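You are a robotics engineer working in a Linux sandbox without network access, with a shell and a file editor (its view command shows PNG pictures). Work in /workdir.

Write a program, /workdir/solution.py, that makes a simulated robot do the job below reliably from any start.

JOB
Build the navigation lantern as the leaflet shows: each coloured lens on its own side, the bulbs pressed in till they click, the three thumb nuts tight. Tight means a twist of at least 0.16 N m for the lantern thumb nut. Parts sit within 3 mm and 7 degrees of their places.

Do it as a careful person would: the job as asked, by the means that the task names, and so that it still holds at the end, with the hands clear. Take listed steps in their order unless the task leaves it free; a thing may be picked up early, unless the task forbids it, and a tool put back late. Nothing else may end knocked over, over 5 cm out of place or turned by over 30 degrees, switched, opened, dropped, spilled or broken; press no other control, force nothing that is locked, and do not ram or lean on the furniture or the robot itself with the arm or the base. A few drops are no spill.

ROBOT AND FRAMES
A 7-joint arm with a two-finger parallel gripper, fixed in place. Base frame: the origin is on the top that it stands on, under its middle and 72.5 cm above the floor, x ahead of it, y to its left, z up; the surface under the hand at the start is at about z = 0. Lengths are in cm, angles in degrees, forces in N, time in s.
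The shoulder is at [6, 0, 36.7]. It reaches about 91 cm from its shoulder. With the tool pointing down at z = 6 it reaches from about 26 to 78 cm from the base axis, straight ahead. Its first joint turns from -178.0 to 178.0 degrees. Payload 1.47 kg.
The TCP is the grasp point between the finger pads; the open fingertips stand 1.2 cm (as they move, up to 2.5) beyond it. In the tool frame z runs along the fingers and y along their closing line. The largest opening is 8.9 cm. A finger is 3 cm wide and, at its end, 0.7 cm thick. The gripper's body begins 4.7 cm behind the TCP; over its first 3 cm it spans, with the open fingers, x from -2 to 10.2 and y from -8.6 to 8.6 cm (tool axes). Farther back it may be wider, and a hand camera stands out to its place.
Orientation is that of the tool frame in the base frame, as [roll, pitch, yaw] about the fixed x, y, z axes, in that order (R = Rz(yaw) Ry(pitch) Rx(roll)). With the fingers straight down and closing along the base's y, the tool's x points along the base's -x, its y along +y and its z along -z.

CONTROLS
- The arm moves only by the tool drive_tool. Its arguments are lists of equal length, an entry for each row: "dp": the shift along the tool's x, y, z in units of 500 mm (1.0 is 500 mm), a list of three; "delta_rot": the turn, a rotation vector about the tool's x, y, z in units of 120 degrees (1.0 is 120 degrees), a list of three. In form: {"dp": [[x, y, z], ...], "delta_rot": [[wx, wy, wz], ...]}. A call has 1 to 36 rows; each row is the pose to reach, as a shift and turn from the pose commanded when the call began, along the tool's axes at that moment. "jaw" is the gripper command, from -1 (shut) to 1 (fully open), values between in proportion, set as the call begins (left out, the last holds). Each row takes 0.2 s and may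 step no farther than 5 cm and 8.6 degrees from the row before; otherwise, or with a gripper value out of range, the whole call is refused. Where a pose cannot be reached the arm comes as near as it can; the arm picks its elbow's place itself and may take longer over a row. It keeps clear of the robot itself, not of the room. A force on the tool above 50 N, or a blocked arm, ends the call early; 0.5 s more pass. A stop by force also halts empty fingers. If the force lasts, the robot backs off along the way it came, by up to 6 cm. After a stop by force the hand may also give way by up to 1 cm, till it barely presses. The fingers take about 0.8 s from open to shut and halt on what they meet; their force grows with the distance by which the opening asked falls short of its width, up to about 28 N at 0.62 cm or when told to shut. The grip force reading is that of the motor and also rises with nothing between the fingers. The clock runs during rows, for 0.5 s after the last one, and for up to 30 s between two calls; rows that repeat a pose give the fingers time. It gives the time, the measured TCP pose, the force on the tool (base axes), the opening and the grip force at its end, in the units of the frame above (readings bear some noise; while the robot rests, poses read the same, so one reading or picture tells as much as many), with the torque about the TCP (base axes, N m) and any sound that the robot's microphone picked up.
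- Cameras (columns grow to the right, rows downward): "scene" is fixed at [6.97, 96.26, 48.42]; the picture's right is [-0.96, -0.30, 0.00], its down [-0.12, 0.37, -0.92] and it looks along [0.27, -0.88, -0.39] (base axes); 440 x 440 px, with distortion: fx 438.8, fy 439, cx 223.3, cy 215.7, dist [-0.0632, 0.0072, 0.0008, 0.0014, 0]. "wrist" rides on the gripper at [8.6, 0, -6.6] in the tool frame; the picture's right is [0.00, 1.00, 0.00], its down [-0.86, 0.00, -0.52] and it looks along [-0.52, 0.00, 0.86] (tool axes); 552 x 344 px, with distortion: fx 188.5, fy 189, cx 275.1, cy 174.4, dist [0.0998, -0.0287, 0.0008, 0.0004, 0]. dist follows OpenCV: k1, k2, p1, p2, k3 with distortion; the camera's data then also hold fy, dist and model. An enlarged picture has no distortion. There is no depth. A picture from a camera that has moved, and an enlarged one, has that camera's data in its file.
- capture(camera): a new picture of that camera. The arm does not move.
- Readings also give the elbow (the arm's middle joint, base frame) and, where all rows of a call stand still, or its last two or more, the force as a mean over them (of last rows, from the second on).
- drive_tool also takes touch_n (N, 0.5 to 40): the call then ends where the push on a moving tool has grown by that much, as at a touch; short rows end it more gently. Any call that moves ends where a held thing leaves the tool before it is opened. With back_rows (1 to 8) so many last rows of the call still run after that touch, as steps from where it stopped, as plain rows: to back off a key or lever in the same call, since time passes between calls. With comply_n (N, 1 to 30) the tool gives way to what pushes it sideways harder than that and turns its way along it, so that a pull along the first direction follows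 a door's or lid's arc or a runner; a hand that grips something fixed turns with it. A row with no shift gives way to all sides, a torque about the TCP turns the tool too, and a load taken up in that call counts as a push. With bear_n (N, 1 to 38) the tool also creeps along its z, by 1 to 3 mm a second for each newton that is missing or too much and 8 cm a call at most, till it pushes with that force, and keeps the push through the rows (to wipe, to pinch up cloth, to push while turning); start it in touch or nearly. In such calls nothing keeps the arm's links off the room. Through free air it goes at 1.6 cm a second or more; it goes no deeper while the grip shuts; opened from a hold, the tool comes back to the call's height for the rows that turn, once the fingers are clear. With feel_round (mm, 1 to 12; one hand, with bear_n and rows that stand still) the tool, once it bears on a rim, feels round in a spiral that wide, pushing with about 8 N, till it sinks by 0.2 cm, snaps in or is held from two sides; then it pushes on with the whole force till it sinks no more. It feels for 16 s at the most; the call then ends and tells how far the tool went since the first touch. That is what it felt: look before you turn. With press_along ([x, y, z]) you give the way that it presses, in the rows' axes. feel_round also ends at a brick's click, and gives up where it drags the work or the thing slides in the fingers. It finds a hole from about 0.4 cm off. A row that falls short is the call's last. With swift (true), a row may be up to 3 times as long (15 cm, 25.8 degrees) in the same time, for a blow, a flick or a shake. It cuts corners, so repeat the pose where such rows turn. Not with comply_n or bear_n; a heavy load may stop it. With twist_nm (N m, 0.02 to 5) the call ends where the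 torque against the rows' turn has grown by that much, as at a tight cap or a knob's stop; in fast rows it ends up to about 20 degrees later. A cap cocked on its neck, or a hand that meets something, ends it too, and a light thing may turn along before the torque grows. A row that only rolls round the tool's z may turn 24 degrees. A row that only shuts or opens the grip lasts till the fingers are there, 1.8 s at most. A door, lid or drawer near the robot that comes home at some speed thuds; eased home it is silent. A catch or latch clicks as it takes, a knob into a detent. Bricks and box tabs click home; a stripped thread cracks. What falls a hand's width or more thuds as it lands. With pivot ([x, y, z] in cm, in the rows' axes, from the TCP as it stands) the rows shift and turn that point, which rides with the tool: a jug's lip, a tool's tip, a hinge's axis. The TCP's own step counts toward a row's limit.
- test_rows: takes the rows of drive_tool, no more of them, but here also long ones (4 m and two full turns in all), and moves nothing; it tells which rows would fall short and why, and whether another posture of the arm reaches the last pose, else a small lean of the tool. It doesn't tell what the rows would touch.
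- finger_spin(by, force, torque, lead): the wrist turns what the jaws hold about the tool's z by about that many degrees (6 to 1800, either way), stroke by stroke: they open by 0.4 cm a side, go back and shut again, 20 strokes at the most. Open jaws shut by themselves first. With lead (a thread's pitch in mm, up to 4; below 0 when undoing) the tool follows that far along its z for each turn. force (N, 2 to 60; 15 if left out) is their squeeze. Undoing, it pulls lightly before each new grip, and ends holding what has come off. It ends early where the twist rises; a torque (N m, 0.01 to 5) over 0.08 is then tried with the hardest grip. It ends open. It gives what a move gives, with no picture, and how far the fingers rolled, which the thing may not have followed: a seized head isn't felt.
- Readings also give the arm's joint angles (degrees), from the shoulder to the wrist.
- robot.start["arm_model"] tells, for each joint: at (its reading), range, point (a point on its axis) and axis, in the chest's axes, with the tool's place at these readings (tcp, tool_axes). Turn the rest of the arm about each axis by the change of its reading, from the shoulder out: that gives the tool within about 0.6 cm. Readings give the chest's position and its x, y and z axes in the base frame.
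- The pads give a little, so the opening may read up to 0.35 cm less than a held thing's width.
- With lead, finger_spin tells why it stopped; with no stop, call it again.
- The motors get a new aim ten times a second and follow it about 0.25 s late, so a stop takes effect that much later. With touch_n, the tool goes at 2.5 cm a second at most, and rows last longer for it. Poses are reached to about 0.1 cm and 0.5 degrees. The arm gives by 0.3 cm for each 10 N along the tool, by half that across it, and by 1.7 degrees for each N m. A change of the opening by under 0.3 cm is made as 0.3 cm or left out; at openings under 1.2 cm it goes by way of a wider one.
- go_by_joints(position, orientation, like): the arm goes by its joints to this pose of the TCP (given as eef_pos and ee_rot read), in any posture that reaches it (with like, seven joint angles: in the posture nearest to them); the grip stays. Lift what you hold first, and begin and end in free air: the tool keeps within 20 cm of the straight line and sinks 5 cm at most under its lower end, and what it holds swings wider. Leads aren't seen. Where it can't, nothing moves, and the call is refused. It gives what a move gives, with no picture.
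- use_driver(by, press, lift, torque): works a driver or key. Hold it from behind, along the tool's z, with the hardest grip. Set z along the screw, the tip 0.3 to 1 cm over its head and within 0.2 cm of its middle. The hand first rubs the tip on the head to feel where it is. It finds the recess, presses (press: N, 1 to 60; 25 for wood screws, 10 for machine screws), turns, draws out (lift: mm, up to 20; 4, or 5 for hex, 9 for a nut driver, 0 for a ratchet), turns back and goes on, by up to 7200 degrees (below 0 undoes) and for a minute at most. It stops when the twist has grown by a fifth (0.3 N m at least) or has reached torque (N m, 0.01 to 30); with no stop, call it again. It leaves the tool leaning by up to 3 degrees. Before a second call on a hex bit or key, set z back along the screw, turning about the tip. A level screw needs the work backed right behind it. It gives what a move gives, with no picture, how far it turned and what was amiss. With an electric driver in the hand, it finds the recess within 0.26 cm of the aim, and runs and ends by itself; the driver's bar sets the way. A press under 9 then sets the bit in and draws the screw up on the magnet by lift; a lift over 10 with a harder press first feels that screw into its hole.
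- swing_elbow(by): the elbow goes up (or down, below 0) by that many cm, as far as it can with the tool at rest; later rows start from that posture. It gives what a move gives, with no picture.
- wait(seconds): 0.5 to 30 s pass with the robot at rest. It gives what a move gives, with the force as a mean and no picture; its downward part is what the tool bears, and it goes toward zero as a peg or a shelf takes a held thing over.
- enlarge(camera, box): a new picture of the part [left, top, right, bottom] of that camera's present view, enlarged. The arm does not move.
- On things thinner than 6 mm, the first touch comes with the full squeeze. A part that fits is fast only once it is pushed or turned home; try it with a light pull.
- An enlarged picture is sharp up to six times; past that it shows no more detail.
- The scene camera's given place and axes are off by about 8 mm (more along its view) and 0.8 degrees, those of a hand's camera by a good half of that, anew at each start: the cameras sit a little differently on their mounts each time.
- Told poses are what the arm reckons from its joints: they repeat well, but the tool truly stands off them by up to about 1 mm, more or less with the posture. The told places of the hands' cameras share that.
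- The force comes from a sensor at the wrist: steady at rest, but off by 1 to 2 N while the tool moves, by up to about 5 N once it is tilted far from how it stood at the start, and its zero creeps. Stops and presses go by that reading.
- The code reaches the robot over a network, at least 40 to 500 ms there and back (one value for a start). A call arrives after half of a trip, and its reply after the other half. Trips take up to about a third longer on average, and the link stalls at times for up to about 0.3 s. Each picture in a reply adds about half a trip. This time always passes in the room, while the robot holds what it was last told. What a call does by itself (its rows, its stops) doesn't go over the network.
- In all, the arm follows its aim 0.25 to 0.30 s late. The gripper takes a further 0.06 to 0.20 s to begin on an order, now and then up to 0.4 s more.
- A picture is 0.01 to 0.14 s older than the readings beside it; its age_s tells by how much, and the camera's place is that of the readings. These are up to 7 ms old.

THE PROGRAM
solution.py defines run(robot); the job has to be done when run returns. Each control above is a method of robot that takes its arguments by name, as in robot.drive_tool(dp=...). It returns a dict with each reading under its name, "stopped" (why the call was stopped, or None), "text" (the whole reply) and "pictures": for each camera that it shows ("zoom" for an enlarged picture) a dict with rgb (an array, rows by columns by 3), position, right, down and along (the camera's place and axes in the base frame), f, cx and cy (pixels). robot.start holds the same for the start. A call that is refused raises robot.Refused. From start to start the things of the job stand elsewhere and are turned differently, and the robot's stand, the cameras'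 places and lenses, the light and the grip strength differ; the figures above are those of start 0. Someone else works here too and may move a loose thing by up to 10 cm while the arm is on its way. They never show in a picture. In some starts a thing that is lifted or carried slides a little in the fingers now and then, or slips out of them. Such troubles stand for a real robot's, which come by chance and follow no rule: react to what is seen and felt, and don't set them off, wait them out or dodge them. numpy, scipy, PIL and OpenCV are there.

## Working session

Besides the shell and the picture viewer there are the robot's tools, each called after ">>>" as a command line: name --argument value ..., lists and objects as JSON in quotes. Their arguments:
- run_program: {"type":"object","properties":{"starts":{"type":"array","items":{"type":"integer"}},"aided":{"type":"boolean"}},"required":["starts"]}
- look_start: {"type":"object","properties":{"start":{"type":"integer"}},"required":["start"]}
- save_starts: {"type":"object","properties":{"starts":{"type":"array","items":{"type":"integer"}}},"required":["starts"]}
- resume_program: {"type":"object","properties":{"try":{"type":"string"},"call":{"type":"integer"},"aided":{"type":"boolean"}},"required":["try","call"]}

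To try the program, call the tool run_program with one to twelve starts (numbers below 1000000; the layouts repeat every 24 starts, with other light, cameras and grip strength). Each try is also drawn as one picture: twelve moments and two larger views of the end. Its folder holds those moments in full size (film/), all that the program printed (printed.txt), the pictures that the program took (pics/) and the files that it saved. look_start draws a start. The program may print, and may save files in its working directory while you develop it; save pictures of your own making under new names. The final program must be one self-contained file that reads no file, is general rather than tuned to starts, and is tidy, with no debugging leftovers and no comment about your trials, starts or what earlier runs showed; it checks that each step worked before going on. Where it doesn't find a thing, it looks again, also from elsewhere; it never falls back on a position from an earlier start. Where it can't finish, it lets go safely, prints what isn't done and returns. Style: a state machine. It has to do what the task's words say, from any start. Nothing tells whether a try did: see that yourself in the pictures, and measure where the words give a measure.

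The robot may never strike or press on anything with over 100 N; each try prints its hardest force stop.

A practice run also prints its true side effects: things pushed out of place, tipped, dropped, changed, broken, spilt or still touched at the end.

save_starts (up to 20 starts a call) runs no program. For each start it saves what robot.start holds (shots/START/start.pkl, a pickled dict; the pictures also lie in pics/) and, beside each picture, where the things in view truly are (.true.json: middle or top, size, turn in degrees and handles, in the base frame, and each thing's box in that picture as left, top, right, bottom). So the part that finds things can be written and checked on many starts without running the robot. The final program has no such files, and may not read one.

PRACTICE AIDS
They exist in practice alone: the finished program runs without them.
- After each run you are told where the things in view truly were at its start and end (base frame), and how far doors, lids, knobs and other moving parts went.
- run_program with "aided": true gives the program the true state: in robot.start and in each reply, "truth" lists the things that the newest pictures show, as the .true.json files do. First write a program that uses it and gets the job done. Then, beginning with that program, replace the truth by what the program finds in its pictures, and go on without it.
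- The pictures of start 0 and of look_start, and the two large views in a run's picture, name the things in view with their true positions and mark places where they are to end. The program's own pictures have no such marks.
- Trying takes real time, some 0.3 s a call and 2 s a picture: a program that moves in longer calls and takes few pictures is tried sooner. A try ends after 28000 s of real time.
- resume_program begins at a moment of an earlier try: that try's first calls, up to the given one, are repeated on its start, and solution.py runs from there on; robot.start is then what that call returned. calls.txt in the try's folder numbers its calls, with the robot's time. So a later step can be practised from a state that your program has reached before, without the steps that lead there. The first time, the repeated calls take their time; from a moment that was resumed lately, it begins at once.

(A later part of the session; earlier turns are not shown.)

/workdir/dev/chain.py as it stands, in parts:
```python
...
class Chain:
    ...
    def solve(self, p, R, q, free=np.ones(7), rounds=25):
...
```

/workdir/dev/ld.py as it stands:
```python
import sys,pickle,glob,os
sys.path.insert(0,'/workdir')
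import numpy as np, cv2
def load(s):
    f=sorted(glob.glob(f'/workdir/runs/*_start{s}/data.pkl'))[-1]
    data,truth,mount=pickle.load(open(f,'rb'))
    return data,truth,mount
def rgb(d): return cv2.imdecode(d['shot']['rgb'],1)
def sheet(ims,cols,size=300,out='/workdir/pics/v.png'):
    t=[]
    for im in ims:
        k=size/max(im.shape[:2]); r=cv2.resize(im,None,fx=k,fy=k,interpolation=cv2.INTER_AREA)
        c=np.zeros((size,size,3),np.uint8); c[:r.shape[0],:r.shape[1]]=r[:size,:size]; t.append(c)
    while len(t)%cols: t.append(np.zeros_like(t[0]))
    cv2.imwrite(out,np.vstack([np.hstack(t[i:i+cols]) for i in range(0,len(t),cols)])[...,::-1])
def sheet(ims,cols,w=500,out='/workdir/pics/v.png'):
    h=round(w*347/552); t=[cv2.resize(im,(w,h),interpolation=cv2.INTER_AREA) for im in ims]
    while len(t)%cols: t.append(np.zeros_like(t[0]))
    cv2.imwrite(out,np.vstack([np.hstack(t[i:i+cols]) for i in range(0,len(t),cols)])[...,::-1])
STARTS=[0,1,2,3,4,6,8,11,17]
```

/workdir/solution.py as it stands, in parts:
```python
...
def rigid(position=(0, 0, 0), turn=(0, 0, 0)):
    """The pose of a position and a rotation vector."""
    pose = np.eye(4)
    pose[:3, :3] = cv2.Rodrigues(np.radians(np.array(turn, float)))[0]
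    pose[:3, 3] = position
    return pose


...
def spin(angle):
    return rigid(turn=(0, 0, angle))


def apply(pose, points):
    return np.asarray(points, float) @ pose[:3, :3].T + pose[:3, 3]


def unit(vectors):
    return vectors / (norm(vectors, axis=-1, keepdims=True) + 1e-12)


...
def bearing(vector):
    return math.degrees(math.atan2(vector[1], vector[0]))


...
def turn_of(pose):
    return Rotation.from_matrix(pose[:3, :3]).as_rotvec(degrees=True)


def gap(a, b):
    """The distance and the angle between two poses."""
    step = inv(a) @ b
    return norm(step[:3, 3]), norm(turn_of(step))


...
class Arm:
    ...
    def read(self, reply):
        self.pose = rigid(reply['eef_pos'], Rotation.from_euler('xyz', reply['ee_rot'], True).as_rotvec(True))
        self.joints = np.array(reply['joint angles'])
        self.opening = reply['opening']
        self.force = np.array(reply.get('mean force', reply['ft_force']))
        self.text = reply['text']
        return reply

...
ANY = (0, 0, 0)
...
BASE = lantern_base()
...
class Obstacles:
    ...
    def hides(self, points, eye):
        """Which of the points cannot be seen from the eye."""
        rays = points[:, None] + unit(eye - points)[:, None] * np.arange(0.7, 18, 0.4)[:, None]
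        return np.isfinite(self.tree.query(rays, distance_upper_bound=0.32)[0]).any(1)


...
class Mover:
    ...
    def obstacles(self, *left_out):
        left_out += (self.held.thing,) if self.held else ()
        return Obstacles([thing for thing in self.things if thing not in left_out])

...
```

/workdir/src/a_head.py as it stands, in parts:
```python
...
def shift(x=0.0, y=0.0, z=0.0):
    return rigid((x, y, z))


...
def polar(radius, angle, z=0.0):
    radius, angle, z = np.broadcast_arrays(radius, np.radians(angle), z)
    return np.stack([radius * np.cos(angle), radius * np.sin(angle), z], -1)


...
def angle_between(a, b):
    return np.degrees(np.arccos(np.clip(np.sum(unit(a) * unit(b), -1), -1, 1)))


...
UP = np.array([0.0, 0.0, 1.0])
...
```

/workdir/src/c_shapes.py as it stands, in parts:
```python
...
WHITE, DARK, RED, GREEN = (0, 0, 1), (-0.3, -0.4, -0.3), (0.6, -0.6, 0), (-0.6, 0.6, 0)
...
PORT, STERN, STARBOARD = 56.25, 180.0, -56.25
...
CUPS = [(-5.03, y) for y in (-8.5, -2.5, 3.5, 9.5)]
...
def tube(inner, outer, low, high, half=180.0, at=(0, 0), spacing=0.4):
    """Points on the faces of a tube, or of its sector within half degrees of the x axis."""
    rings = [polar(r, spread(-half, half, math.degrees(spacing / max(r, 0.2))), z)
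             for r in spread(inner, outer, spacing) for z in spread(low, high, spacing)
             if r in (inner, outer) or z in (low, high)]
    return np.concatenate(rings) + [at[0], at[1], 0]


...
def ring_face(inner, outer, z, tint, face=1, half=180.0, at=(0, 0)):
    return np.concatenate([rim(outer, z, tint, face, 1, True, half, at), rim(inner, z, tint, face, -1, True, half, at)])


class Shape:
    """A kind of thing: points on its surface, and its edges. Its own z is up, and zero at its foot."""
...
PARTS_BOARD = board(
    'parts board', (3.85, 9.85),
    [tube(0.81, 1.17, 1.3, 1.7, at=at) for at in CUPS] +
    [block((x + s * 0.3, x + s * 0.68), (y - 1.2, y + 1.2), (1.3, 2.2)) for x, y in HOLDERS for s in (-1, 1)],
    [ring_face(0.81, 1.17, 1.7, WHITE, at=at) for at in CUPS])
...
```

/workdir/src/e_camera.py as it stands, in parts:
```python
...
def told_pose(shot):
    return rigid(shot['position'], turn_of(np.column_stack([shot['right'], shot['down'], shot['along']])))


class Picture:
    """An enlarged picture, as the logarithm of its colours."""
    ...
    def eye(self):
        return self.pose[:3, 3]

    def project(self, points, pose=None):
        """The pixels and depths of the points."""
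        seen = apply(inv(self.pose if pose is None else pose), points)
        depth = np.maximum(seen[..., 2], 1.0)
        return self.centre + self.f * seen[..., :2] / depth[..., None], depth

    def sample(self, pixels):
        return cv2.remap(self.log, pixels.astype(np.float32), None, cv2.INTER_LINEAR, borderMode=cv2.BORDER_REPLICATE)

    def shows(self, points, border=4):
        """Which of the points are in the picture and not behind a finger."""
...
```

View /workdir/pics/v.png

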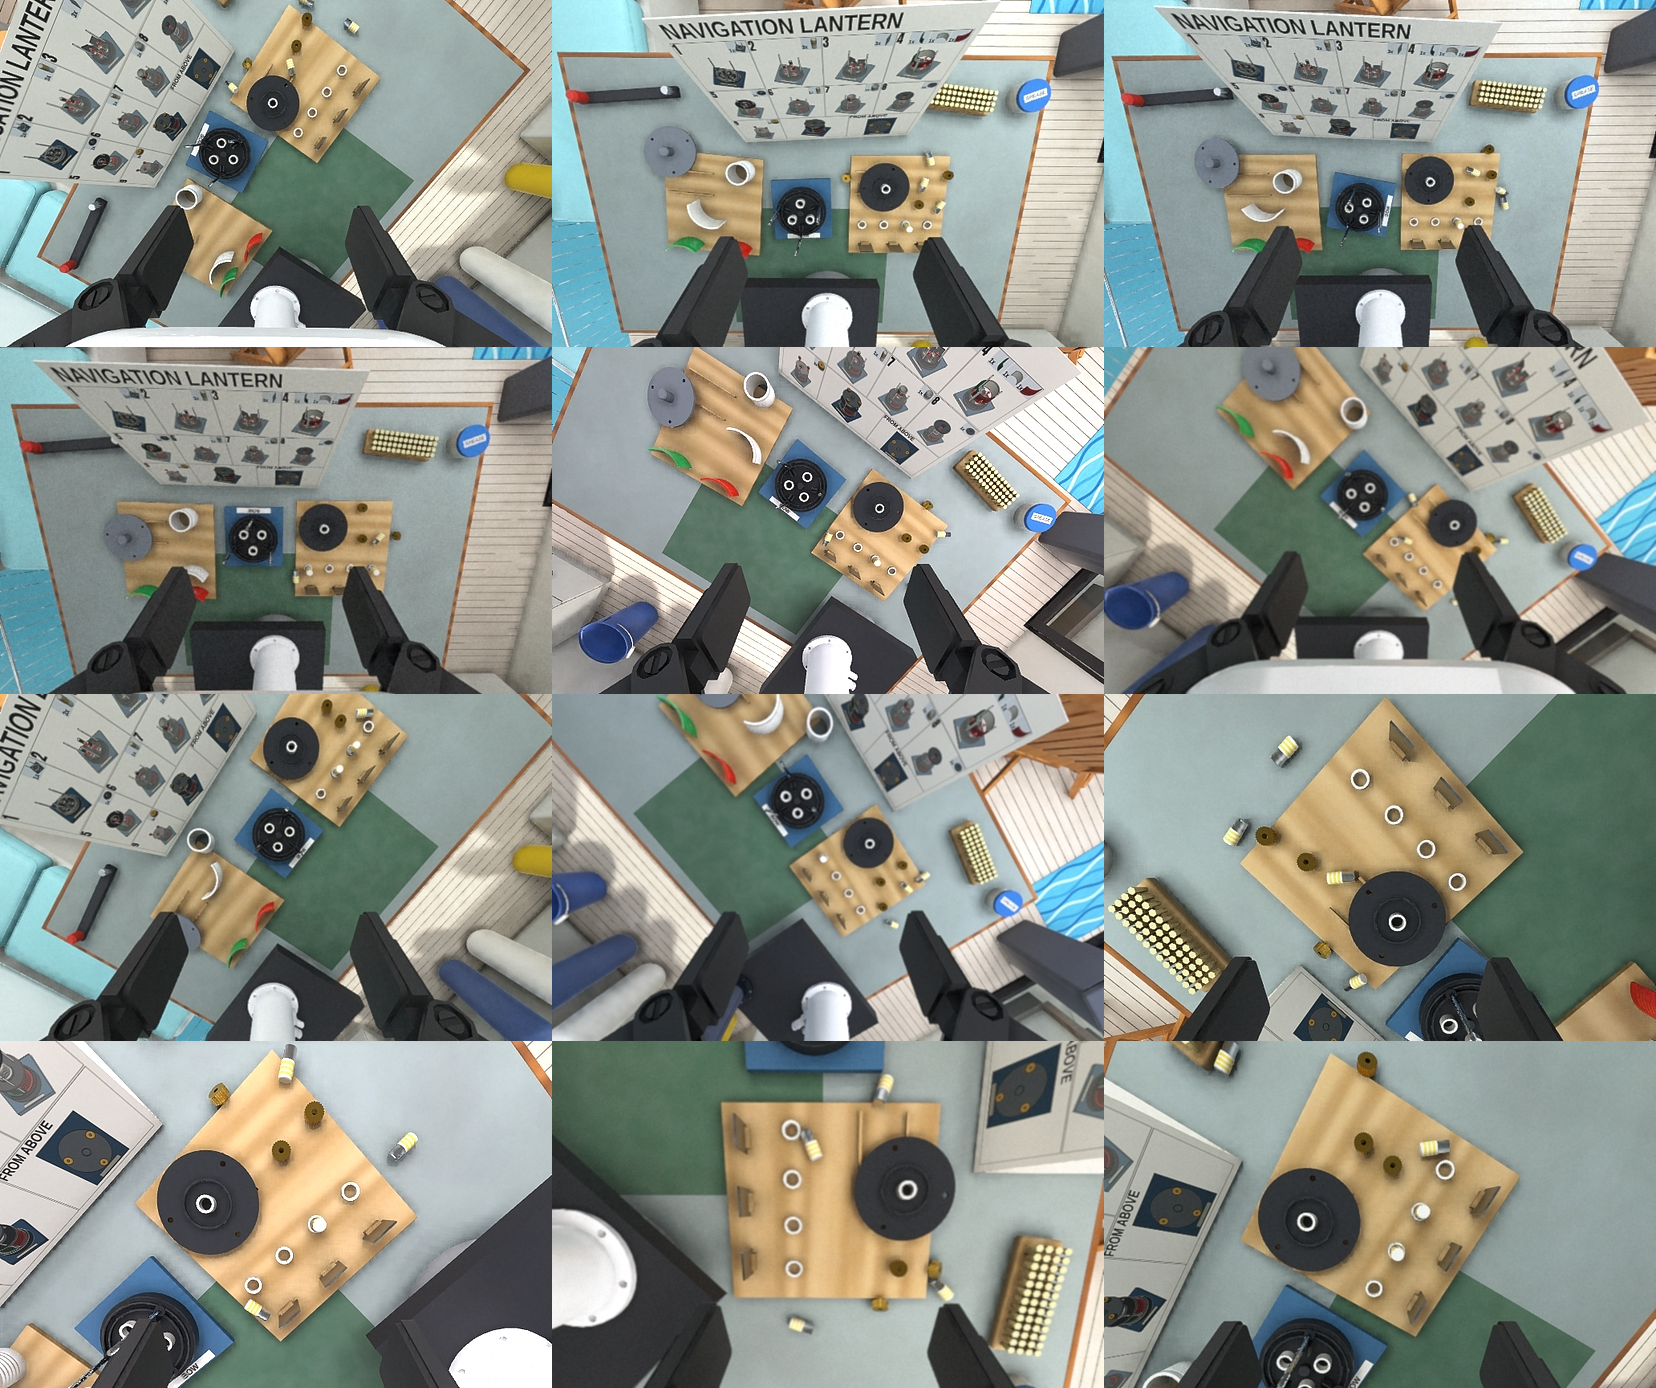

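```bash
cd /workdir && cat > src/f_fit.py <<'E'


# ---------------------------------------------------------------------------------------------------------- seeing

Outline = namedtuple('Outline', 'points pixels normals tints scale')


def outline(edges, pose, picture, obstacles=None):
    """The edges that the picture should show: own points, pixels, outward normals, tints and pixels per cm."""
    points, face, side = apply(pose, edges[:, :3]), edges[:, 3:6] @ pose[:3, :3].T, edges[:, 6:9] @ pose[:3, :3].T
    view, marking = unit(picture.eye - points), edges[:, 12] > 0
    facing, siding = (face * view).sum(1), (side * view).sum(1)
    keep = np.flatnonzero(np.where(marking, facing > 0.25, facing * siding < 0))
    keep = keep[picture.shows(points[keep])]
    if obstacles and len(keep):
        keep = keep[~obstacles.hides(points[keep], picture.eye)]
    points, face, side = points[keep], face[keep], side[keep]
    pixels, depth = picture.project(points)
    normals = unit(picture.project(points + 0.01 * unit(np.cross(face, side)))[0] - pixels)[:, ::-1] * [1, -1]
    outward = picture.project(points + 0.01 * (side + face * ~marking[keep, None]))[0] - pixels
    normals *= np.sign((normals * outward).sum(1))[:, None]
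    return Outline(edges[keep, :3], pixels, normals, edges[keep, 9:12], picture.f / depth)


def contrast(steps, tints):
    """How much the tint drops in steps of colour (edges x samples x 3); for the tint ANY, how large they are."""
    return np.where(tints.any(1)[:, None], np.einsum('nkc,nc->nk', steps, tints), norm(steps, axis=2) * 0.6)


def crossings(picture, seen, reach):
    """Colour steps across each edge, within the reach: their offsets in pixels, and strengths from 0 to 1."""
    stride = np.maximum(reach * seen.scale / 16, 0.7)[:, None]
    offsets = np.arange(-19, 20) * stride
    pixels = seen.pixels[:, None] + offsets[..., None] * seen.normals[:, None]
    along = seen.normals[:, None, ::-1] * [1.5, -1.5]
    colours = sum(picture.sample(pixels + k * along) for k in (-1, 0, 1)) / 3
    steps = contrast(-6 * gaussian_filter1d(colours, 1.5, axis=1, order=1, mode='nearest'), seen.tints)
    before, at, after = steps[:, :-2], steps[:, 1:-1], steps[:, 2:]
    peak = (at > before) & (at >= after) & (at > 0)
    fine = np.where(peak, (before - after) / np.minimum(2 * (before - 2 * at + after), -1e-9), 0)
    return offsets[:, 1:-1] + fine * stride, peak * at ** 2 / (at ** 2 + 0.15 ** 2)


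def support(shape, pose, pictures, obstacles=None):
    """The share of the shape's edges that the pictures bear out."""
    shares = []
    for picture in pictures:
        seen = outline(shape.edges, pose, picture, obstacles)
        if len(seen.points):
            offsets, strengths = crossings(picture, seen, 0.0)
            width = np.maximum(0.06 * seen.scale, 1.2)[:, None]
            shares += list((strengths * np.exp(-0.5 * (offsets / width) ** 2)).max(1))
    return float(np.sum(shares) / max(len(shares), 25))


def fit(shape, pose, pictures, slack, reach=0.4, frame=None, obstacles=None, camera_slack=(0,) * 6):
    """The pose that lays the shape's edges best on those in the pictures.

    The slack tells how far the pose may be off, along and about the axes of the frame (by default the room's axes
    at the shape's middle). With a camera slack, the camera's correction is fitted as well.
    """
    frame = rigid(apply(pose, shape.middle)) if frame is None else frame
    camera, slack = pictures[0].camera, np.concatenate([slack, camera_slack])
    free, own, correction = np.flatnonzero(slack), inv(frame) @ pose, camera.correction

    def poses(change):
        return frame @ rigid(change[:3], change[3:6]) @ own, correction @ rigid(change[6:9], change[9:])

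    def shifts(change):
        at, corrected = poses(change)
        return np.concatenate([((picture.project(apply(at, seen.points), picture.told @ corrected)[0] - seen.pixels)
                                * seen.normals).sum(1) for picture, seen in views])

    change = np.zeros(12)
    for width in np.geomspace(reach, 0.04, 2 + max(0, round(2 * math.log(reach / 0.04)))):
        views = [(picture, outline(shape.edges, pose, picture, obstacles)) for picture in pictures]
        views = [(picture, seen) for picture, seen in views if len(seen.points)]
        if not views:
            break
        offsets, strengths = map(np.concatenate, zip(*[crossings(*view, 2.5 * width) for view in views]))
        scale = np.concatenate([seen.scale for _, seen in views])
        slope = np.stack([shifts(change + 0.01 * np.eye(12)[i]) * 100 for i in free], 1)
        spread_px, step = np.maximum(width * scale, 1.0)[:, None], np.zeros(len(free))
        for _ in range(4):
            belief = strengths * np.exp(-0.5 * ((offsets - (slope @ step)[:, None]) / spread_px) ** 2)
            belief /= belief.sum(1, keepdims=True) + 0.1
            weight = 1 / (np.maximum(0.05 * scale, 1.0) ** 2 + spread_px[:, 0] ** 2)
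            step = np.linalg.solve(
                slope.T @ (slope * (weight * belief.sum(1))[:, None]) + np.diag(slack[free] ** -2.0),
                slope.T @ (weight * (belief * offsets).sum(1)) - change[free] / slack[free] ** 2)
        change[free] += step
        pose, camera.correction = poses(change)
    return pose


def scan(shape, poses, picture, grain, span):
    """Slides each pose over a level grid, span to either side; gives (score, pose) at the best place of each."""
    ticks = np.arange(-round(span / grain), round(span / grain) + 1) * grain
    grid = np.stack([*np.meshgrid(ticks, ticks), np.zeros((len(ticks),) * 2)], -1).reshape(-1, 3)
    found, blurred = [], None
    for pose in poses:
        seen = outline(shape.edges, pose, picture)
        if len(seen.points) < 20:
            continue
        some = np.linspace(0, len(seen.points) - 1, min(len(seen.points), 90)).astype(int)
        width = max(0.75 * grain * seen.scale.mean(), 1.0)
        blurred = cv2.GaussianBlur(picture.log, None, 0.5 * width) if blurred is None else blurred
        pixels = picture.project(apply(pose, seen.points[some])[:, None] + grid)[0]
        across = width * seen.normals[some, None]
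        steps = contrast(picture.sample(pixels - across, blurred) - picture.sample(pixels + across, blurred),
                         seen.tints[some])
        scores = (steps / (abs(steps) + 0.3)).mean(0)
        found.append((scores.max(), rigid(grid[scores.argmax()]) @ pose))
    return sorted(found, key=lambda item: -item[0])
E
python3 - <<'E'
s=open('/workdir/src/e_camera.py').read()
s=s.replace("""    def sample(self, pixels):
        return cv2.remap(self.log, pixels.astype(np.float32), None, cv2.INTER_LINEAR, borderMode=cv2.BORDER_REPLICATE)
""","""    def sample(self, pixels, image=None):
        return cv2.remap(self.log if image is None else image, pixels.astype(np.float32), None, cv2.INTER_LINEAR,
                         borderMode=cv2.BORDER_REPLICATE)

    def on_level(self, pixels, height):
        \"\"\"The points at that height which the pixels show.\"\"\"
        rays = np.insert((pixels - self.centre) / self.f, 2, 1, axis=-1) @ self.pose[:3, :3].T
        return self.eye + rays * (height - self.eye[2]) / np.minimum(rays[..., 2:], -0.01)
""")
open('/workdir/src/e_camera.py','w').write(s)
E
cat > dev/mk.sh <<'E'
#!/bin/bash
# builds lib.py (for offline work) or, with an argument, solution.py
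cd /workdir; cat src/[a-z]_*.py > lib.py
if [ -n "$1" ]; then cp lib.py solution.py; fi
E
chmod +x dev/mk.sh; dev/mk.sh
cat > dev/off.py <<'E'
import sys; sys.path.insert(0,'/workdir/dev')
from ld import *
from lib import *
import time
np.set_printoptions(suppress=True,linewidth=200,precision=3)
class Cam: pass
def pictures(s):
    data,truth,mount=load(s)
    cam=Cam(); cam.correction=np.eye(4)
    M=np.mean([inv(d['tool'])@told_pose(d['shot']) for d in data],0); cam.mount=rigid(M[:3,3],turn_of(M))
    out=[]
    for d in data:
        shot=dict(d['shot'],rgb=rgb(d)); p=Picture(shot,cam,told_pose(shot)@inv(cam.mount),d['opening']); p.rgb=shot['rgb']; p.tag=d['tag']; out.append(p)
    f=f'/workdir/dev/cal{s}.pkl'
    if os.path.exists(f): cam.correction,cam.base=pickle.load(open(f,'rb'))
    return cam,out,truth
def draw(pic,items,k=1,crop=None):
    im=cv2.resize(pic.rgb,None,fx=k,fy=k,interpolation=cv2.INTER_CUBIC) if k!=1 else pic.rgb.copy()
    for shape,pose in items:
        for p in outline(shape.edges,pose,pic).pixels:
            x,y=np.round((p+0.5)*k-0.5).astype(int); im[max(y,0):y+1+(k>1),max(x,0):x+1+(k>1)]=(255,0,255)
    return im
E
cat > dev/cal.py <<'E'
from off import *
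ims=[]
for s in STARTS:
    cam,pics,truth=pictures(s); cam.correction=np.eye(4)
    b=[t for t in truth if t['name']=='lantern base'][0]
    P=[p for p in pics if p.tag in('base','rings')]
    t0=time.time()
    c=np.array(b['centre'][:2]+[0])+[0.8,-0.7,0]
    f=scan(BASE,[rigid(c)@spin(a) for a in range(0,360,4)],P[0],0.4,2.4)
    t1=time.time()
    pose=fit(BASE,f[0][1],P[:1],(2,2,1,1,1,5),0.5)
    s0=support(BASE,pose,P[:1])
    pose=rigid(pose[:3,3]*[1,1,0])@spin(bearing(pose[:3,0]))
    for reach in (0.8,0.2):
        pose=fit(BASE,pose,P,(2,2,0.05,0,0,5),reach,camera_slack=(0.5,0.5,0.5,0.7,0.7,0.7))
    print(s,'scan %.2f %.2f'%(f[0][0],[x for x,p in f if gap(p,f[0][1])[1]>20][0]),'sup %.2f'%s0,[round(support(BASE,pose,[p]),2) for p in P],(pose[:3,3]-(b['centre'][:2]+[0])),round((bearing(pose[:3,0])+90-b['yaw']+180)%360-180,1),cam.correction[:3,3],turn_of(cam.correction),'%.1f %.1f'%(t1-t0,time.time()-t1))
    pickle.dump((cam.correction,pose),open(f'/workdir/dev/cal{s}.pkl','wb'))
    if s in(1,8): ims+=[draw(P[i],[(BASE,pose)],2) for i in (2,5)]
sheet(ims,2,800)
E
cd dev && python3 cal.py
```

```text
0 scan 0.58 0.35 sup 0.82 [0.79, 0.88, 0.7, 0.74, 0.65, 0.67, 0.78, 0.82, 0.82, 0.87] [-0.065 -0.151  0.132] 0.3 [-0.339  0.744  0.395] [ 0.513 -0.449  0.015] 0.2 0.4
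1 scan 0.66 0.31 sup 0.91 [0.89, 0.91, 0.8, 0.86, 0.81, 0.82, 0.74, 0.68, 0.73, 0.71] [-0.131  0.04   0.055] 0.3 [ 0.505  0.766 -0.07 ] [ 0.265 -0.499 -0.069] 0.3 0.4
2 scan 0.50 0.35 sup 0.86 [0.85, 0.87, 0.77, 0.73, 0.68, 0.76, 0.79, 0.79, 0.74, 0.76] [-0.003 -0.103  0.112] -0.4 [-0.071 -0.492  0.88 ] [ 0.286 -0.207  0.204] 0.2 0.4
3 scan 0.44 0.34 sup 0.89 [0.88, 0.83, 0.77, 0.84, 0.61, 0.69, 0.76, 0.79, 0.71, 0.68] [ 0.069 -0.127  0.172] -0.5 [ 0.069 -0.14   0.042] [ 0.284 -0.04   0.634] 0.2 0.4
4 scan 0.52 0.39 sup 0.81 [0.79, 0.93, 0.77, 0.81, 0.74, 0.74, 0.65, 0.71, 0.77, 0.81] [0.023 0.078 0.203] 0.1 [ 0.492  0.211 -0.712] [ 0.686 -0.186  0.323] 0.2 0.4
6 scan 0.63 0.33 sup 0.88 [0.8, 0.84, 0.83, 0.87, 0.71, 0.73, 0.76, 0.76, 0.69, 0.67] [-0.004 -0.128  0.234] 0.1 [-0.109  0.498 -0.045] [ 0.595  0.261 -0.432] 0.2 0.4
8 scan 0.56 0.36 sup 0.73 [0.68, 0.8, 0.74, 0.8, 0.67, 0.67, 0.62, 0.67, 0.7, 0.75] [0.015 0.107 0.226] -1.3 [ 0.387  1.063 -0.715] [ 0.696 -1.048  0.62 ] 0.2 0.4
11 scan 0.49 0.34 sup 0.84 [0.81, 0.85, 0.83, 0.84, 0.77, 0.9, 0.72, 0.77, 0.72, 0.68] [ 0.114 -0.026  0.138] -0.5 [0.272 0.414 0.58 ] [0.517 0.295 0.029] 0.2 0.4
17 scan 0.69 0.37 sup 0.76 [0.71, 0.84, 0.75, 0.81, 0.74, 0.79, 0.66, 0.67, 0.72, 0.75] [-0.112  0.009  0.194] -0.2 [ 0.271  0.507 -0.312] [ 0.912 -0.057  0.387] 0.2 0.4
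```

View /workdir/pics/v.png

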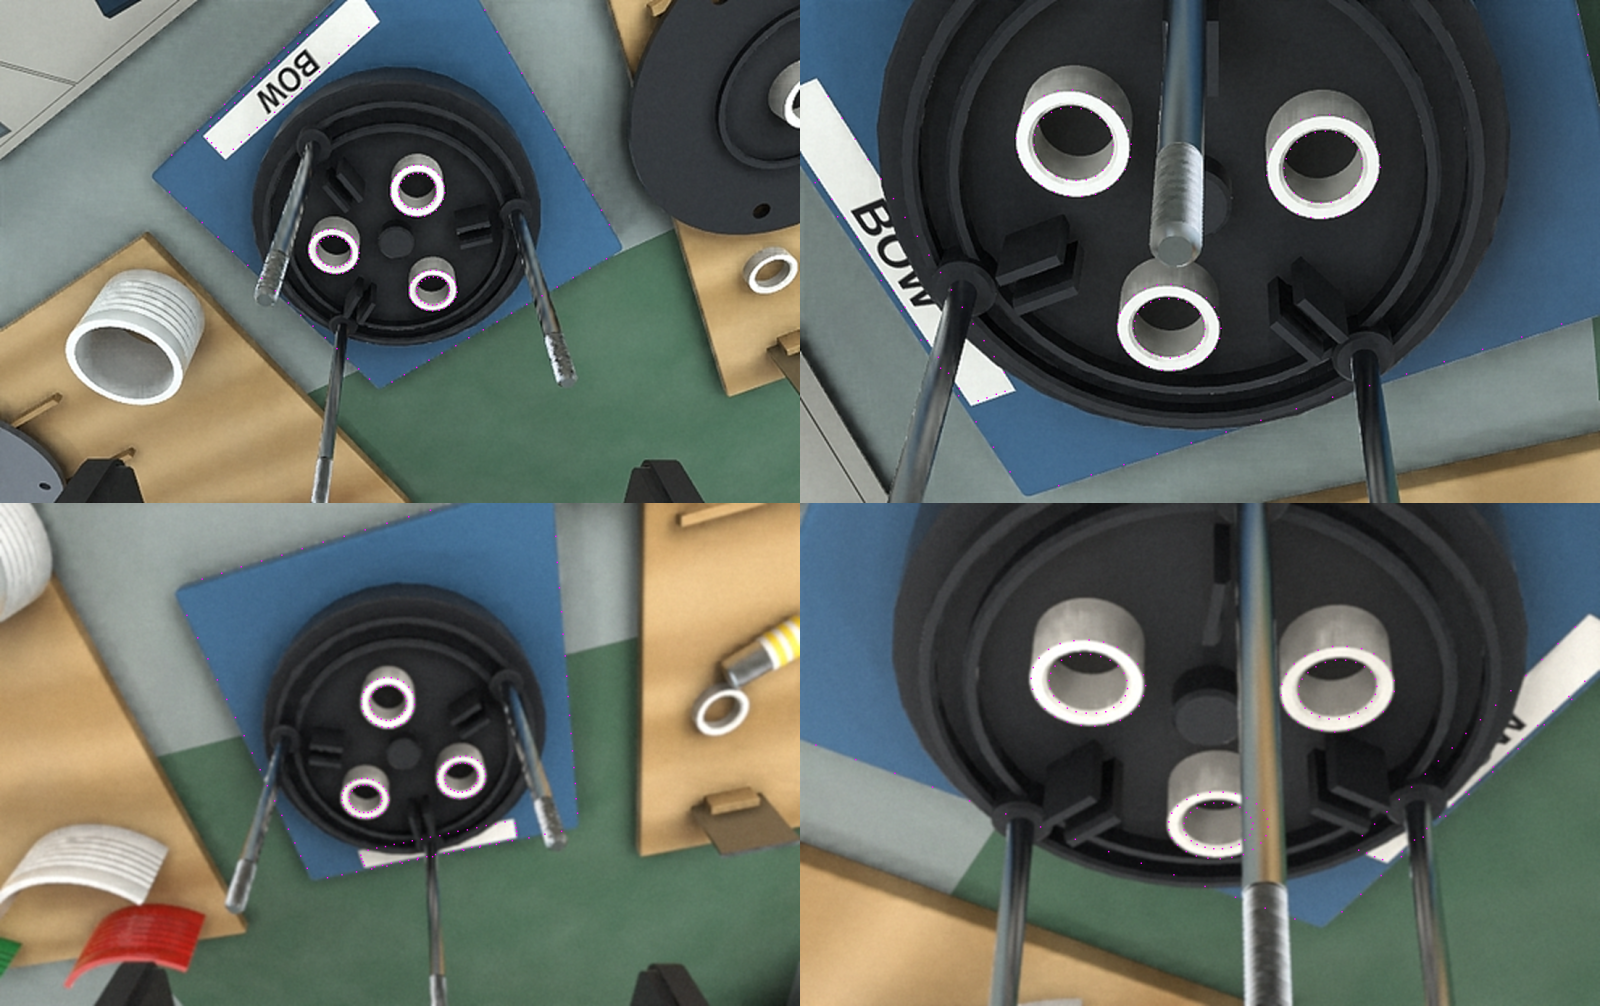

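```bash
cd /workdir && python3 - <<'E'
s=open('src/f_fit.py').read()
old=s[s.index("    colours = sum(picture.sample"):s.index("def support")]
new='''    colours = sum(picture.sample(pixels + k * along) for k in (-1, 0, 1)) / 3
    light = np.exp(POWER * colours)
    steps, shades = [contrast(-6 * gaussian_filter1d(values, 1.5, axis=1, order=1, mode='nearest'), seen.tints)
                     for values in (light / light.mean(1, keepdims=True), colours)]
    before, at, after, size = steps[:, :-2], steps[:, 1:-1], steps[:, 2:], shades[:, 1:-1]
    peak = (at > before) & (at >= after) & (size > 0)
    fine = np.where(peak, (before - after) / np.minimum(2 * (before - 2 * at + after), -1e-9), 0)
    return offsets[:, 1:-1] + fine * stride, peak * size ** 2 / (size ** 2 + 0.15 ** 2)


'''
s=s.replace(old,new).replace("Outline = namedtuple","POWER = 1.0\nOutline = namedtuple")
open('src/f_fit.py','w').write(s)
E
dev/mk.sh; cat > dev/cal2.py <<'E'
from off import *
import lib
D={s:pictures(s) for s in STARTS}
groups={'ring out':lambda e:(abs(e[:,2]-4.6)<.01)&((e[:,6:8]*(e[:,:2]-C(e))).sum(1)>0),'ring in':lambda e:(abs(e[:,2]-4.6)<.01)&((e[:,6:8]*(e[:,:2]-C(e))).sum(1)<0),
 'label x':lambda e:(e[:,9]==.6)&(e[:,6]>.5),'label -x':lambda e:(e[:,9]==.6)&(e[:,6]<-.5),'label y':lambda e:(e[:,9]==.6)&(abs(e[:,7])>.5),
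 'top x':lambda e:(e[:,9]==-1)&(e[:,5]>0)&(abs(e[:,6])>.5),'top y':lambda e:(e[:,9]==-1)&(e[:,5]>0)&(abs(e[:,7])>.5),'foot x':lambda e:(e[:,9]==-1)&(e[:,5]<0)&(abs(e[:,6])>.5),'foot y':lambda e:(e[:,9]==-1)&(e[:,5]<0)&(abs(e[:,7])>.5)}
S=polar(2.8,np.array([PORT,STERN,STARBOARD]))[:,:2]
C=lambda e:S[norm(e[:,None,:2]-S,axis=2).argmin(1)]
for power in (0.05,1,1.6,2.2):
    lib.POWER=power; R=[];G=[]
    for s in STARTS:
        cam,pics,truth=D[s]; P=[p for p in pics if p.tag in('base','rings')]
        cam.correction=np.eye(4); pose=cam.base.copy(); pose[2,3]=0
        for reach in (0.8,0.2): pose=fit(BASE,pose,P,(2,2,0.05,0,0,5),reach,camera_slack=(0.5,0.5,0.5,0.7,0.7,0.7))
        R.append(np.r_[pose[2,3],cam.correction[:3,3],turn_of(cam.correction)]); g=[]
        for n,f in groups.items():
            v=[]
            for p in P:
                seen=outline(BASE.edges[f(BASE.edges)],pose,p)
                if len(seen.points):
                    o,w=crossings(p,seen,0); w=w*np.exp(-.5*(o/3)**2); k=w.argmax(1); i=np.arange(len(k)); v+=list((o[i,k]/seen.scale)[w[i,k]>.3])
            g.append(np.median(v) if v else 0)
        G.append(g)
    R=np.array(R);G=np.array(G)
    print(power,'mean',R.mean(0),'sd',R.std(0),'\n  s0',R[0],'z',R[:,0],'\n  ',dict(zip(groups,G.mean(0).round(3).tolist())),'ring out',G[:,0])
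E
cd dev; python3 cal2.py
```

```text
0.05 mean [ 0.163  0.165  0.397  0.005  0.528 -0.218  0.195] sd [0.056 0.276 0.452 0.516 0.21  0.39  0.325] 
  s0 [ 0.132 -0.337  0.744  0.396  0.513 -0.453  0.02 ] z [0.132 0.054 0.111 0.17  0.204 0.234 0.226 0.138 0.194] 
   {'ring out': 0.004, 'ring in': 0.004, 'label x': -0.019, 'label -x': 0.077, 'label y': 0.016, 'top x': 0.04, 'top y': 0.031, 'foot x': -0.033, 'foot y': -0.06} ring out [ 0.008 -0.009 -0.001 -0.005  0.006 -0.009  0.02   0.006  0.016]
1 mean [ 0.16   0.174  0.407 -0.011  0.539 -0.243  0.23 ] sd [0.054 0.266 0.447 0.515 0.206 0.382 0.34 ] 
  s0 [ 0.136 -0.327  0.78   0.361  0.559 -0.489  0.075] z [0.136 0.056 0.115 0.15  0.213 0.232 0.217 0.14  0.187] 
   {'ring out': -0.008, 'ring in': -0.01, 'label x': -0.024, 'label -x': 0.066, 'label y': 0.008, 'top x': 0.042, 'top y': 0.034, 'foot x': -0.023, 'foot y': -0.088} ring out [-0.005 -0.017 -0.011 -0.015 -0.007 -0.016  0.002 -0.007 -0.   ]
1.6 mean [ 0.163  0.174  0.417 -0.027  0.548 -0.241  0.231] sd [0.05  0.265 0.436 0.502 0.198 0.378 0.361] 
  s0 [ 0.145 -0.324  0.809  0.33   0.594 -0.496  0.079] z [0.145 0.057 0.153 0.136 0.213 0.231 0.212 0.139 0.183] 
   {'ring out': -0.015, 'ring in': -0.019, 'label x': -0.027, 'label -x': 0.056, 'label y': 0.002, 'top x': 0.044, 'top y': 0.035, 'foot x': -0.018, 'foot y': -0.081} ring out [-0.014 -0.021 -0.015 -0.019 -0.013 -0.021 -0.009 -0.016 -0.009]
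2.2 mean [ 0.163  0.174  0.421 -0.039  0.551 -0.245  0.245] sd [0.052 0.264 0.433 0.498 0.197 0.373 0.373] 
  s0 [ 0.145 -0.321  0.822  0.312  0.61  -0.501  0.076] z [0.145 0.056 0.162 0.13  0.212 0.24  0.208 0.137 0.177] 
   {'ring out': -0.02, 'ring in': -0.027, 'label x': -0.029, 'label -x': 0.048, 'label y': 0.002, 'top x': 0.046, 'top y': 0.037, 'foot x': -0.016, 'foot y': -0.079} ring out [-0.02  -0.024 -0.019 -0.024 -0.018 -0.024 -0.018 -0.023 -0.016]
```

```bash
cd /workdir/dev && cat > cal3.py <<'E'
from off import *
import lib
from scipy.optimize import least_squares
lib.POWER=1.0
RING=Shape('r',[tube(.8,1.1,0,.1)],[ring_face(0.775,1.125,0,WHITE)])
CUP=Shape('r',[tube(.8,1.1,0,.1)],[ring_face(0.81,1.17,0,WHITE)])
obs={}
for s in STARTS:
    cam,pics,truth=pictures(s)
    sc=[t for t in truth if t['name']=='light screen']; PB=rigid(list(np.mean([t['centre'][:2] for t in sc],0))+[0])@spin(sc[0]['yaw']+90)@shift(11,-0.5)
    pts=[apply(cam.base,polar(2.8,a,4.6)) for a in (PORT,STERN,STARBOARD)]+[apply(PB,(x,y,1.8)) for x,y in CUPS]
    O=[]
    for i,p in enumerate(pics):
        for j,c in enumerate(pts):
            sh=RING if j<3 else CUP
            if p.f/norm(p.eye-c)<9 or not p.shows(c+polar(1.3,np.arange(0,360,60))).all(): continue
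            pose=fit(sh,rigid(c),[p],(1,1,0,0,0,0),0.3)
            if support(sh,pose,[p])>0.8: O.append((i,j,p.told,(p.project(pose[:3,3])[0]-p.centre)/p.f,p.f))
    obs[s]=(O,cam.base,PB); print(s,len(O),end='; ')
pickle.dump(obs,open('obs.pkl','wb'))
E
python3 cal3.py; cat > cal4.py <<'E'
from off import *
from scipy.optimize import least_squares
obs=pickle.load(open('obs.pkl','rb'))
def res(x,s,g,full=False):
    O,B,PB=obs[s]; C=rigid(x[:3],x[3:6]); B=rigid(B[:3,3]*[1,1,0])@spin(bearing(B[:3,0]))@shift(*x[6:9])@spin(x[9]); PB=PB@shift(*x[10:13])@spin(x[13])
    pts=np.array([apply(B,polar(2.8+g[0],a,4.6)) for a in (PORT,STERN,STARBOARD)]+[apply(PB,(a,b,1.7)) for a,b in CUPS])
    T=inv(np.array([o[2] for o in O])@C); P=pts[[o[1] for o in O]]
    q=np.einsum('nij,nj->ni',T[:,:3,:3],P)+T[:,:3,3]; f=np.array([o[4] for o in O])[:,None]
    r=(q[:,:2]/q[:,2:]*[1+g[1],1+g[2]]+g[3:5]/f-np.array([o[3] for o in O]))*q[:,2:]
    return r if full else np.r_[r.ravel()/0.03,x[:3]/0.5,x[3:6]/0.7]
for free in ([],[0],[0,1,2],[0,1,2,3,4]):
    def allres(v):
        g=np.zeros(5); g[free]=v[14*len(STARTS):]
        return np.concatenate([res(v[14*k:14*k+14],s,g) for k,s in enumerate(STARTS)])
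    r=least_squares(allres,np.zeros(14*len(STARTS)+len(free)),loss='soft_l1',x_scale='jac',max_nfev=12)
    X=r.x[:14*len(STARTS)].reshape(-1,14); g=np.zeros(5); g[free]=r.x[14*len(STARTS):]
    print('\n',free,g.round(4),'cost',round(r.cost),'mean',X.mean(0)[[0,1,2,3,4,5,8,12]],'sd',X.std(0)[[0,1,2,3,4,5,8,12]],'rms',np.array([res(X[k],s,g,True).std() for k,s in enumerate(STARTS)]))
    print('  s0',X[0,:6],'z',X[:,8],X[:,12])
E
time python3 cal4.py
```

```text
0 58; 1 57; 2 59; 3 56; 4 44; 6 53; 8 62; 11 50; 17 56; 
 [] [0. 0. 0. 0. 0.] cost 186 mean [ 0.074  0.049  0.072 -0.044  0.017 -0.037  0.047  0.048] sd [0.214 0.316 0.451 0.138 0.18  0.234 0.071 0.052] rms [0.016 0.019 0.024 0.027 0.013 0.017 0.034 0.018 0.011]
  s0 [-0.369  0.378  0.461 -0.068 -0.367 -0.019] z [-0.032  0.002  0.161  0.146  0.073  0.105 -0.02  -0.001 -0.009] [ 0.006  0.011  0.133  0.117  0.02   0.102 -0.019  0.039  0.023]

 [0] [0.002 0.    0.    0.    0.   ] cost 191 mean [ 0.074  0.049  0.068 -0.045  0.016 -0.033  0.047  0.049] sd [0.214 0.314 0.45  0.14  0.179 0.237 0.072 0.052] rms [0.016 0.02  0.024 0.027 0.014 0.017 0.034 0.021 0.011]
  s0 [-0.368  0.375  0.46  -0.073 -0.369 -0.019] z [-0.033  0.001  0.163  0.148  0.073  0.105 -0.021 -0.004 -0.01 ] [ 0.005  0.012  0.134  0.119  0.02   0.102 -0.019  0.044  0.023]

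 [0, 1, 2] [ 0.001 -0.002 -0.002  0.     0.   ] cost 218 mean [ 0.072  0.05   0.127 -0.048  0.016 -0.014  0.051  0.054] sd [0.208 0.297 0.444 0.156 0.178 0.261 0.08  0.056] rms [0.017 0.021 0.026 0.027 0.014 0.017 0.034 0.037 0.011]
  s0 [-0.364  0.36   0.521 -0.1   -0.376 -0.021] z [-0.037  0.     0.188  0.161  0.077  0.109 -0.024 -0.007 -0.007] [ 0.007  0.014  0.153  0.126  0.019  0.101 -0.017  0.059  0.025]

 [0, 1, 2, 3, 4] [-0.    -0.001 -0.002 -0.336  0.032] cost 208 mean [ 0.067  0.051  0.116 -0.051 -0.001 -0.066  0.055  0.049] sd [0.202 0.277 0.451 0.179 0.197 0.245 0.085 0.062] rms [0.017 0.024 0.028 0.028 0.013 0.017 0.035 0.019 0.011]
  s0 [-0.361  0.343  0.506 -0.133 -0.42  -0.012] z [-0.042 -0.002  0.203  0.174  0.073  0.109 -0.033  0.016 -0.004] [ 0.004  0.014  0.164  0.135  0.006  0.101 -0.016  0.012  0.025]
real	0m14.226s
user	0m18.272s
sys	0m0.102s
```

```bash
cd /workdir/dev && cat > cal5.py <<'E'
exec(open('cal4.py').read().split('for free in')[0])
from collections import defaultdict
G=defaultdict(list)
def offs(edges,pose,P,w0=4):
    v=[]
    for p in P:
        seen=outline(edges,pose,p)
        if len(seen.points):
            o,w=crossings(p,seen,0); w=w*np.exp(-.5*(o/w0)**2); k=w.argmax(1); i=np.arange(len(k)); v+=list((o[i,k]/seen.scale)[w[i,k]>.3])
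    return v
for s in STARTS:
    x=least_squares(res,np.zeros(14),args=(s,np.zeros(5)),loss='soft_l1',x_scale='jac').x
    O,B,PB=obs[s]; C=rigid(x[:3],x[3:6]); B=rigid(B[:3,3]*[1,1,0])@spin(bearing(B[:3,0]))@shift(*x[6:9])@spin(x[9]); PB=PB@shift(*x[10:13])@spin(x[13])
    pickle.dump((C,B),open(f'cal{s}.pkl','wb')); pickle.dump(PB,open(f'pb{s}.pkl','wb'))
    cam,pics,truth=pictures(s)
    for n,sh,pose,tags in (('base',BASE,B,('base','rings')),('board',PARTS_BOARD,PB,('parts board tile',))):
        P=[p for p in pics if p.tag in tags]; e=sh.edges
        e=e[(e[:,11]!=1)|(e[:,9]!=0)]
        for key in np.unique(e[:,3:],axis=0):
            G[n,tuple(key[[2,3,4,6]].round(1).tolist())]+=offs(e[(e[:,3:]==key).all(1)],pose,P)
for k,v in G.items(): print(k,len(v),np.percentile(v,[25,50,75]))
E
python3 cal5.py
cat > lf.py <<'E'
from off import *
cam,pics,truth=pictures(0)
im=cv2.resize(pics[0].rgb,None,fx=3,fy=3,interpolation=cv2.INTER_CUBIC)[:480,100:1250]
im2=cv2.resize(pics[2].rgb,None,fx=3,fy=3,interpolation=cv2.INTER_CUBIC)[:800,1000:]
c=np.zeros((800,1150+656,3),np.uint8); c[:480,:1150]=im; c[:,1150:]=im2
cv2.imwrite('/workdir/pics/v.png',c[...,::-1])
E
python3 lf.py
```

```text
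('base', (-1.0, -1.0, 0.0, -1.0)) 148 [-0.166 -0.123 -0.046]
('base', (-1.0, 0.0, -1.0, -1.0)) 189 [-0.174 -0.136  0.009]
('base', (-1.0, 0.0, 1.0, -1.0)) 178 [-0.195 -0.155 -0.079]
('base', (-1.0, 1.0, 0.0, -1.0)) 142 [-0.163 -0.11  -0.064]
('base', (1.0, -1.0, 0.0, -1.0)) 683 [0.008 0.054 0.086]
('base', (1.0, -1.0, 0.0, 0.6)) 1047 [-0.017  0.078  0.162]
('base', (1.0, 0.0, -1.0, -1.0)) 643 [0.003 0.036 0.077]
('base', (1.0, 0.0, -1.0, 0.6)) 243 [-0.104 -0.011  0.081]
('base', (1.0, 0.0, 1.0, -1.0)) 680 [0.016 0.044 0.095]
('base', (1.0, 0.0, 1.0, 0.6)) 231 [-0.107 -0.009  0.089]
('base', (1.0, 1.0, 0.0, -1.0)) 697 [0.027 0.065 0.113]
('base', (1.0, 1.0, 0.0, 0.6)) 990 [-0.097 -0.024  0.051]
('board', (-1.0, -1.0, 0.0, 1.0)) 43 [-0.058 -0.048 -0.033]
('board', (-1.0, 0.0, -1.0, 1.0)) 130 [-0.085 -0.014 -0.005]
('board', (-1.0, 0.0, 1.0, 1.0)) 140 [-0.086 -0.065 -0.051]
('board', (-1.0, 1.0, 0.0, 1.0)) 60 [-0.081 -0.072 -0.064]
('board', (1.0, -1.0, 0.0, 1.0)) 838 [0.001 0.019 0.048]
('board', (1.0, 0.0, -1.0, 1.0)) 771 [-0.052 -0.035 -0.022]
('board', (1.0, 0.0, 1.0, 1.0)) 790 [-0.028 -0.007  0.028]
('board', (1.0, 1.0, 0.0, 1.0)) 705 [-0.103 -0.086 -0.073]
```

View /workdir/pics/v.png

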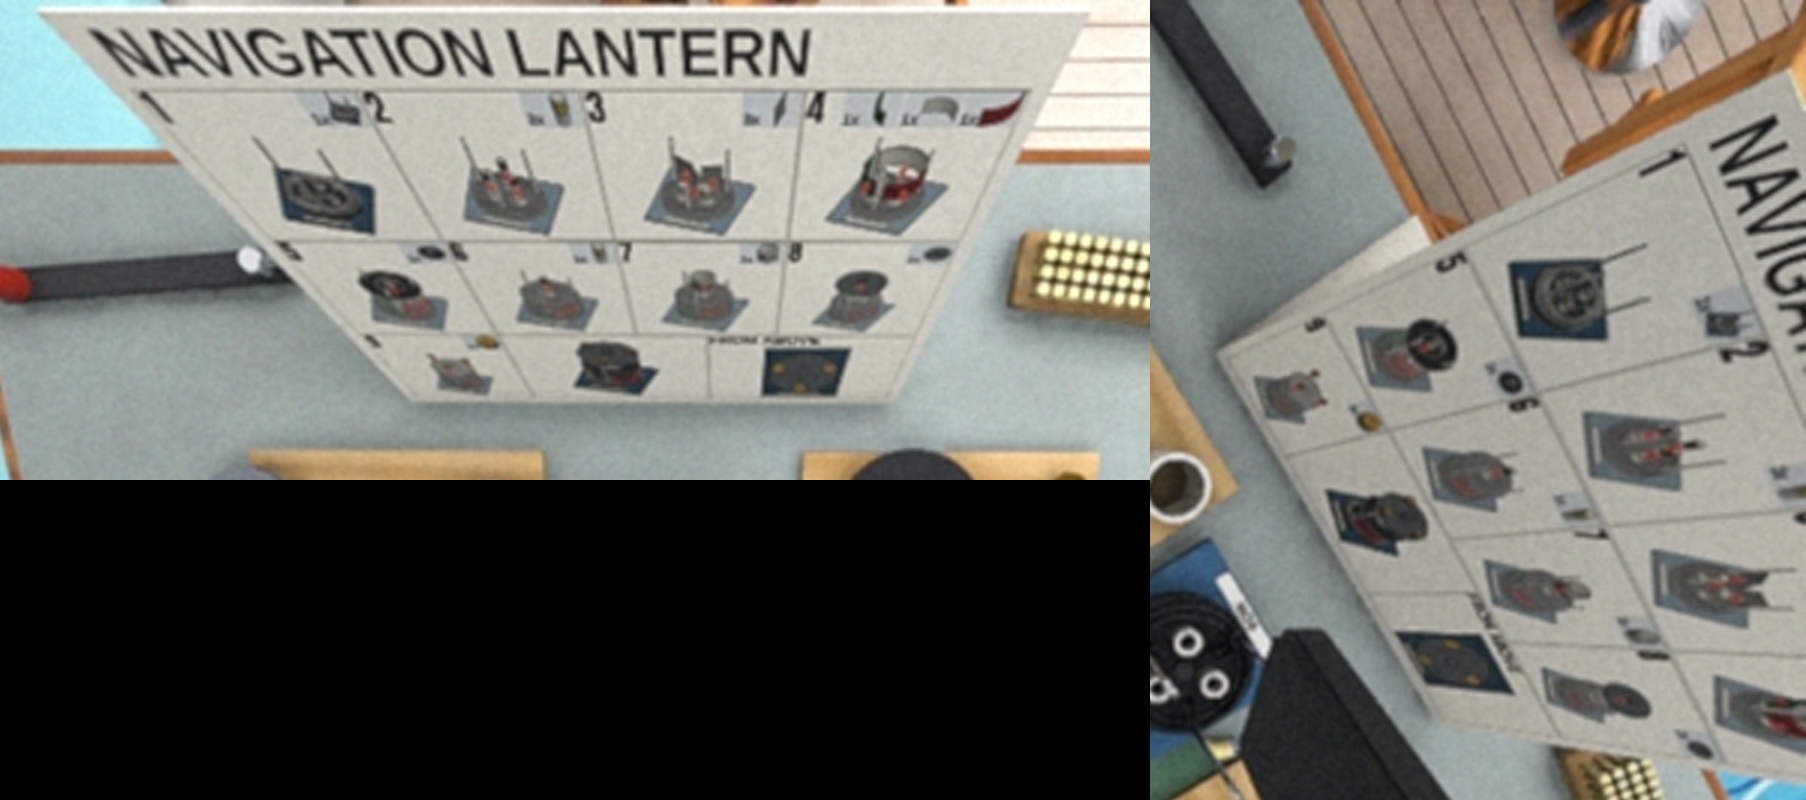

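```bash
cd /workdir/dev && cat >> off.py <<'E'
def tri(*obs):
    A=np.zeros((3,3));b=np.zeros(3)
    for p,px in obs:
        d=unit(p.pose[:3,:3]@np.r_[(np.array(px)-p.centre)/p.f,1]); M=np.eye(3)-np.outer(d,d); A+=M; b+=M@p.eye
    return np.linalg.solve(A,b)
def ortho(p,frame,xs,ys,k):
    X,Y=np.meshgrid(np.arange(*xs,1/k),np.arange(*ys,1/k)); px=p.project(apply(frame,np.stack([X,Y,0*X],-1)))[0].astype(np.float32)
    return cv2.remap(p.rgb,px,None,cv2.INTER_CUBIC)
E
cat > lf.py <<'E'
from off import *
cam,pics,truth=pictures(0)
a=lambda x,y:(pics[0],((x+100+.5)/3-.5,(y+.5)/3-.5)); b=lambda x,y:(pics[2],((x-150+.5)/3-.5,(y+.5)/3-.5))
TL,BL,BR=tri(a(40,10),b(1788,72)),tri(a(413,403),b(1217,352)),tri(a(890,402),b(1433,722))
print(TL,BL,BR,norm(TL-BL),norm(BR-BL),angle_between(TL-BL,UP))
F=np.eye(4); F[:3,0]=unit(BR-BL); F[:3,1]=unit(BL-TL); F[:3,3]=(BL+BR)/2
im=ortho(pics[0],F,(-24,24),(-36,2),20)
for x in range(-24,24,2): cv2.putText(im,str(x),((x+24)*20,755),0,.4,(255,0,255)); im[735:745,(x+24)*20]=255,0,255
for y in range(-36,2,2): cv2.putText(im,str(-y),(12,(y+36)*20),0,.4,(255,0,255)); im[(y+36)*20,:10]=255,0,255
o=[ortho(pics[i],shift(z=z),(45,80),(-55,-15),10) for i,z in ((0,4.5),(1,4.5),(0,9),(1,9))]
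c=np.zeros((800,960+700,3),np.uint8); c[:760,:960]=im; c[:,960:]=np.vstack([np.hstack(o[:2]),np.hstack(o[2:])])
cv2.imwrite('/workdir/pics/v.png',c[...,::-1])
E
python3 lf.py
```

```text
[64.843 27.925 26.454] [49.707 27.945  0.699] [ 49.632 -13.802   0.236] 29.87323371413675 41.74983727026656 30.44212307781712
```

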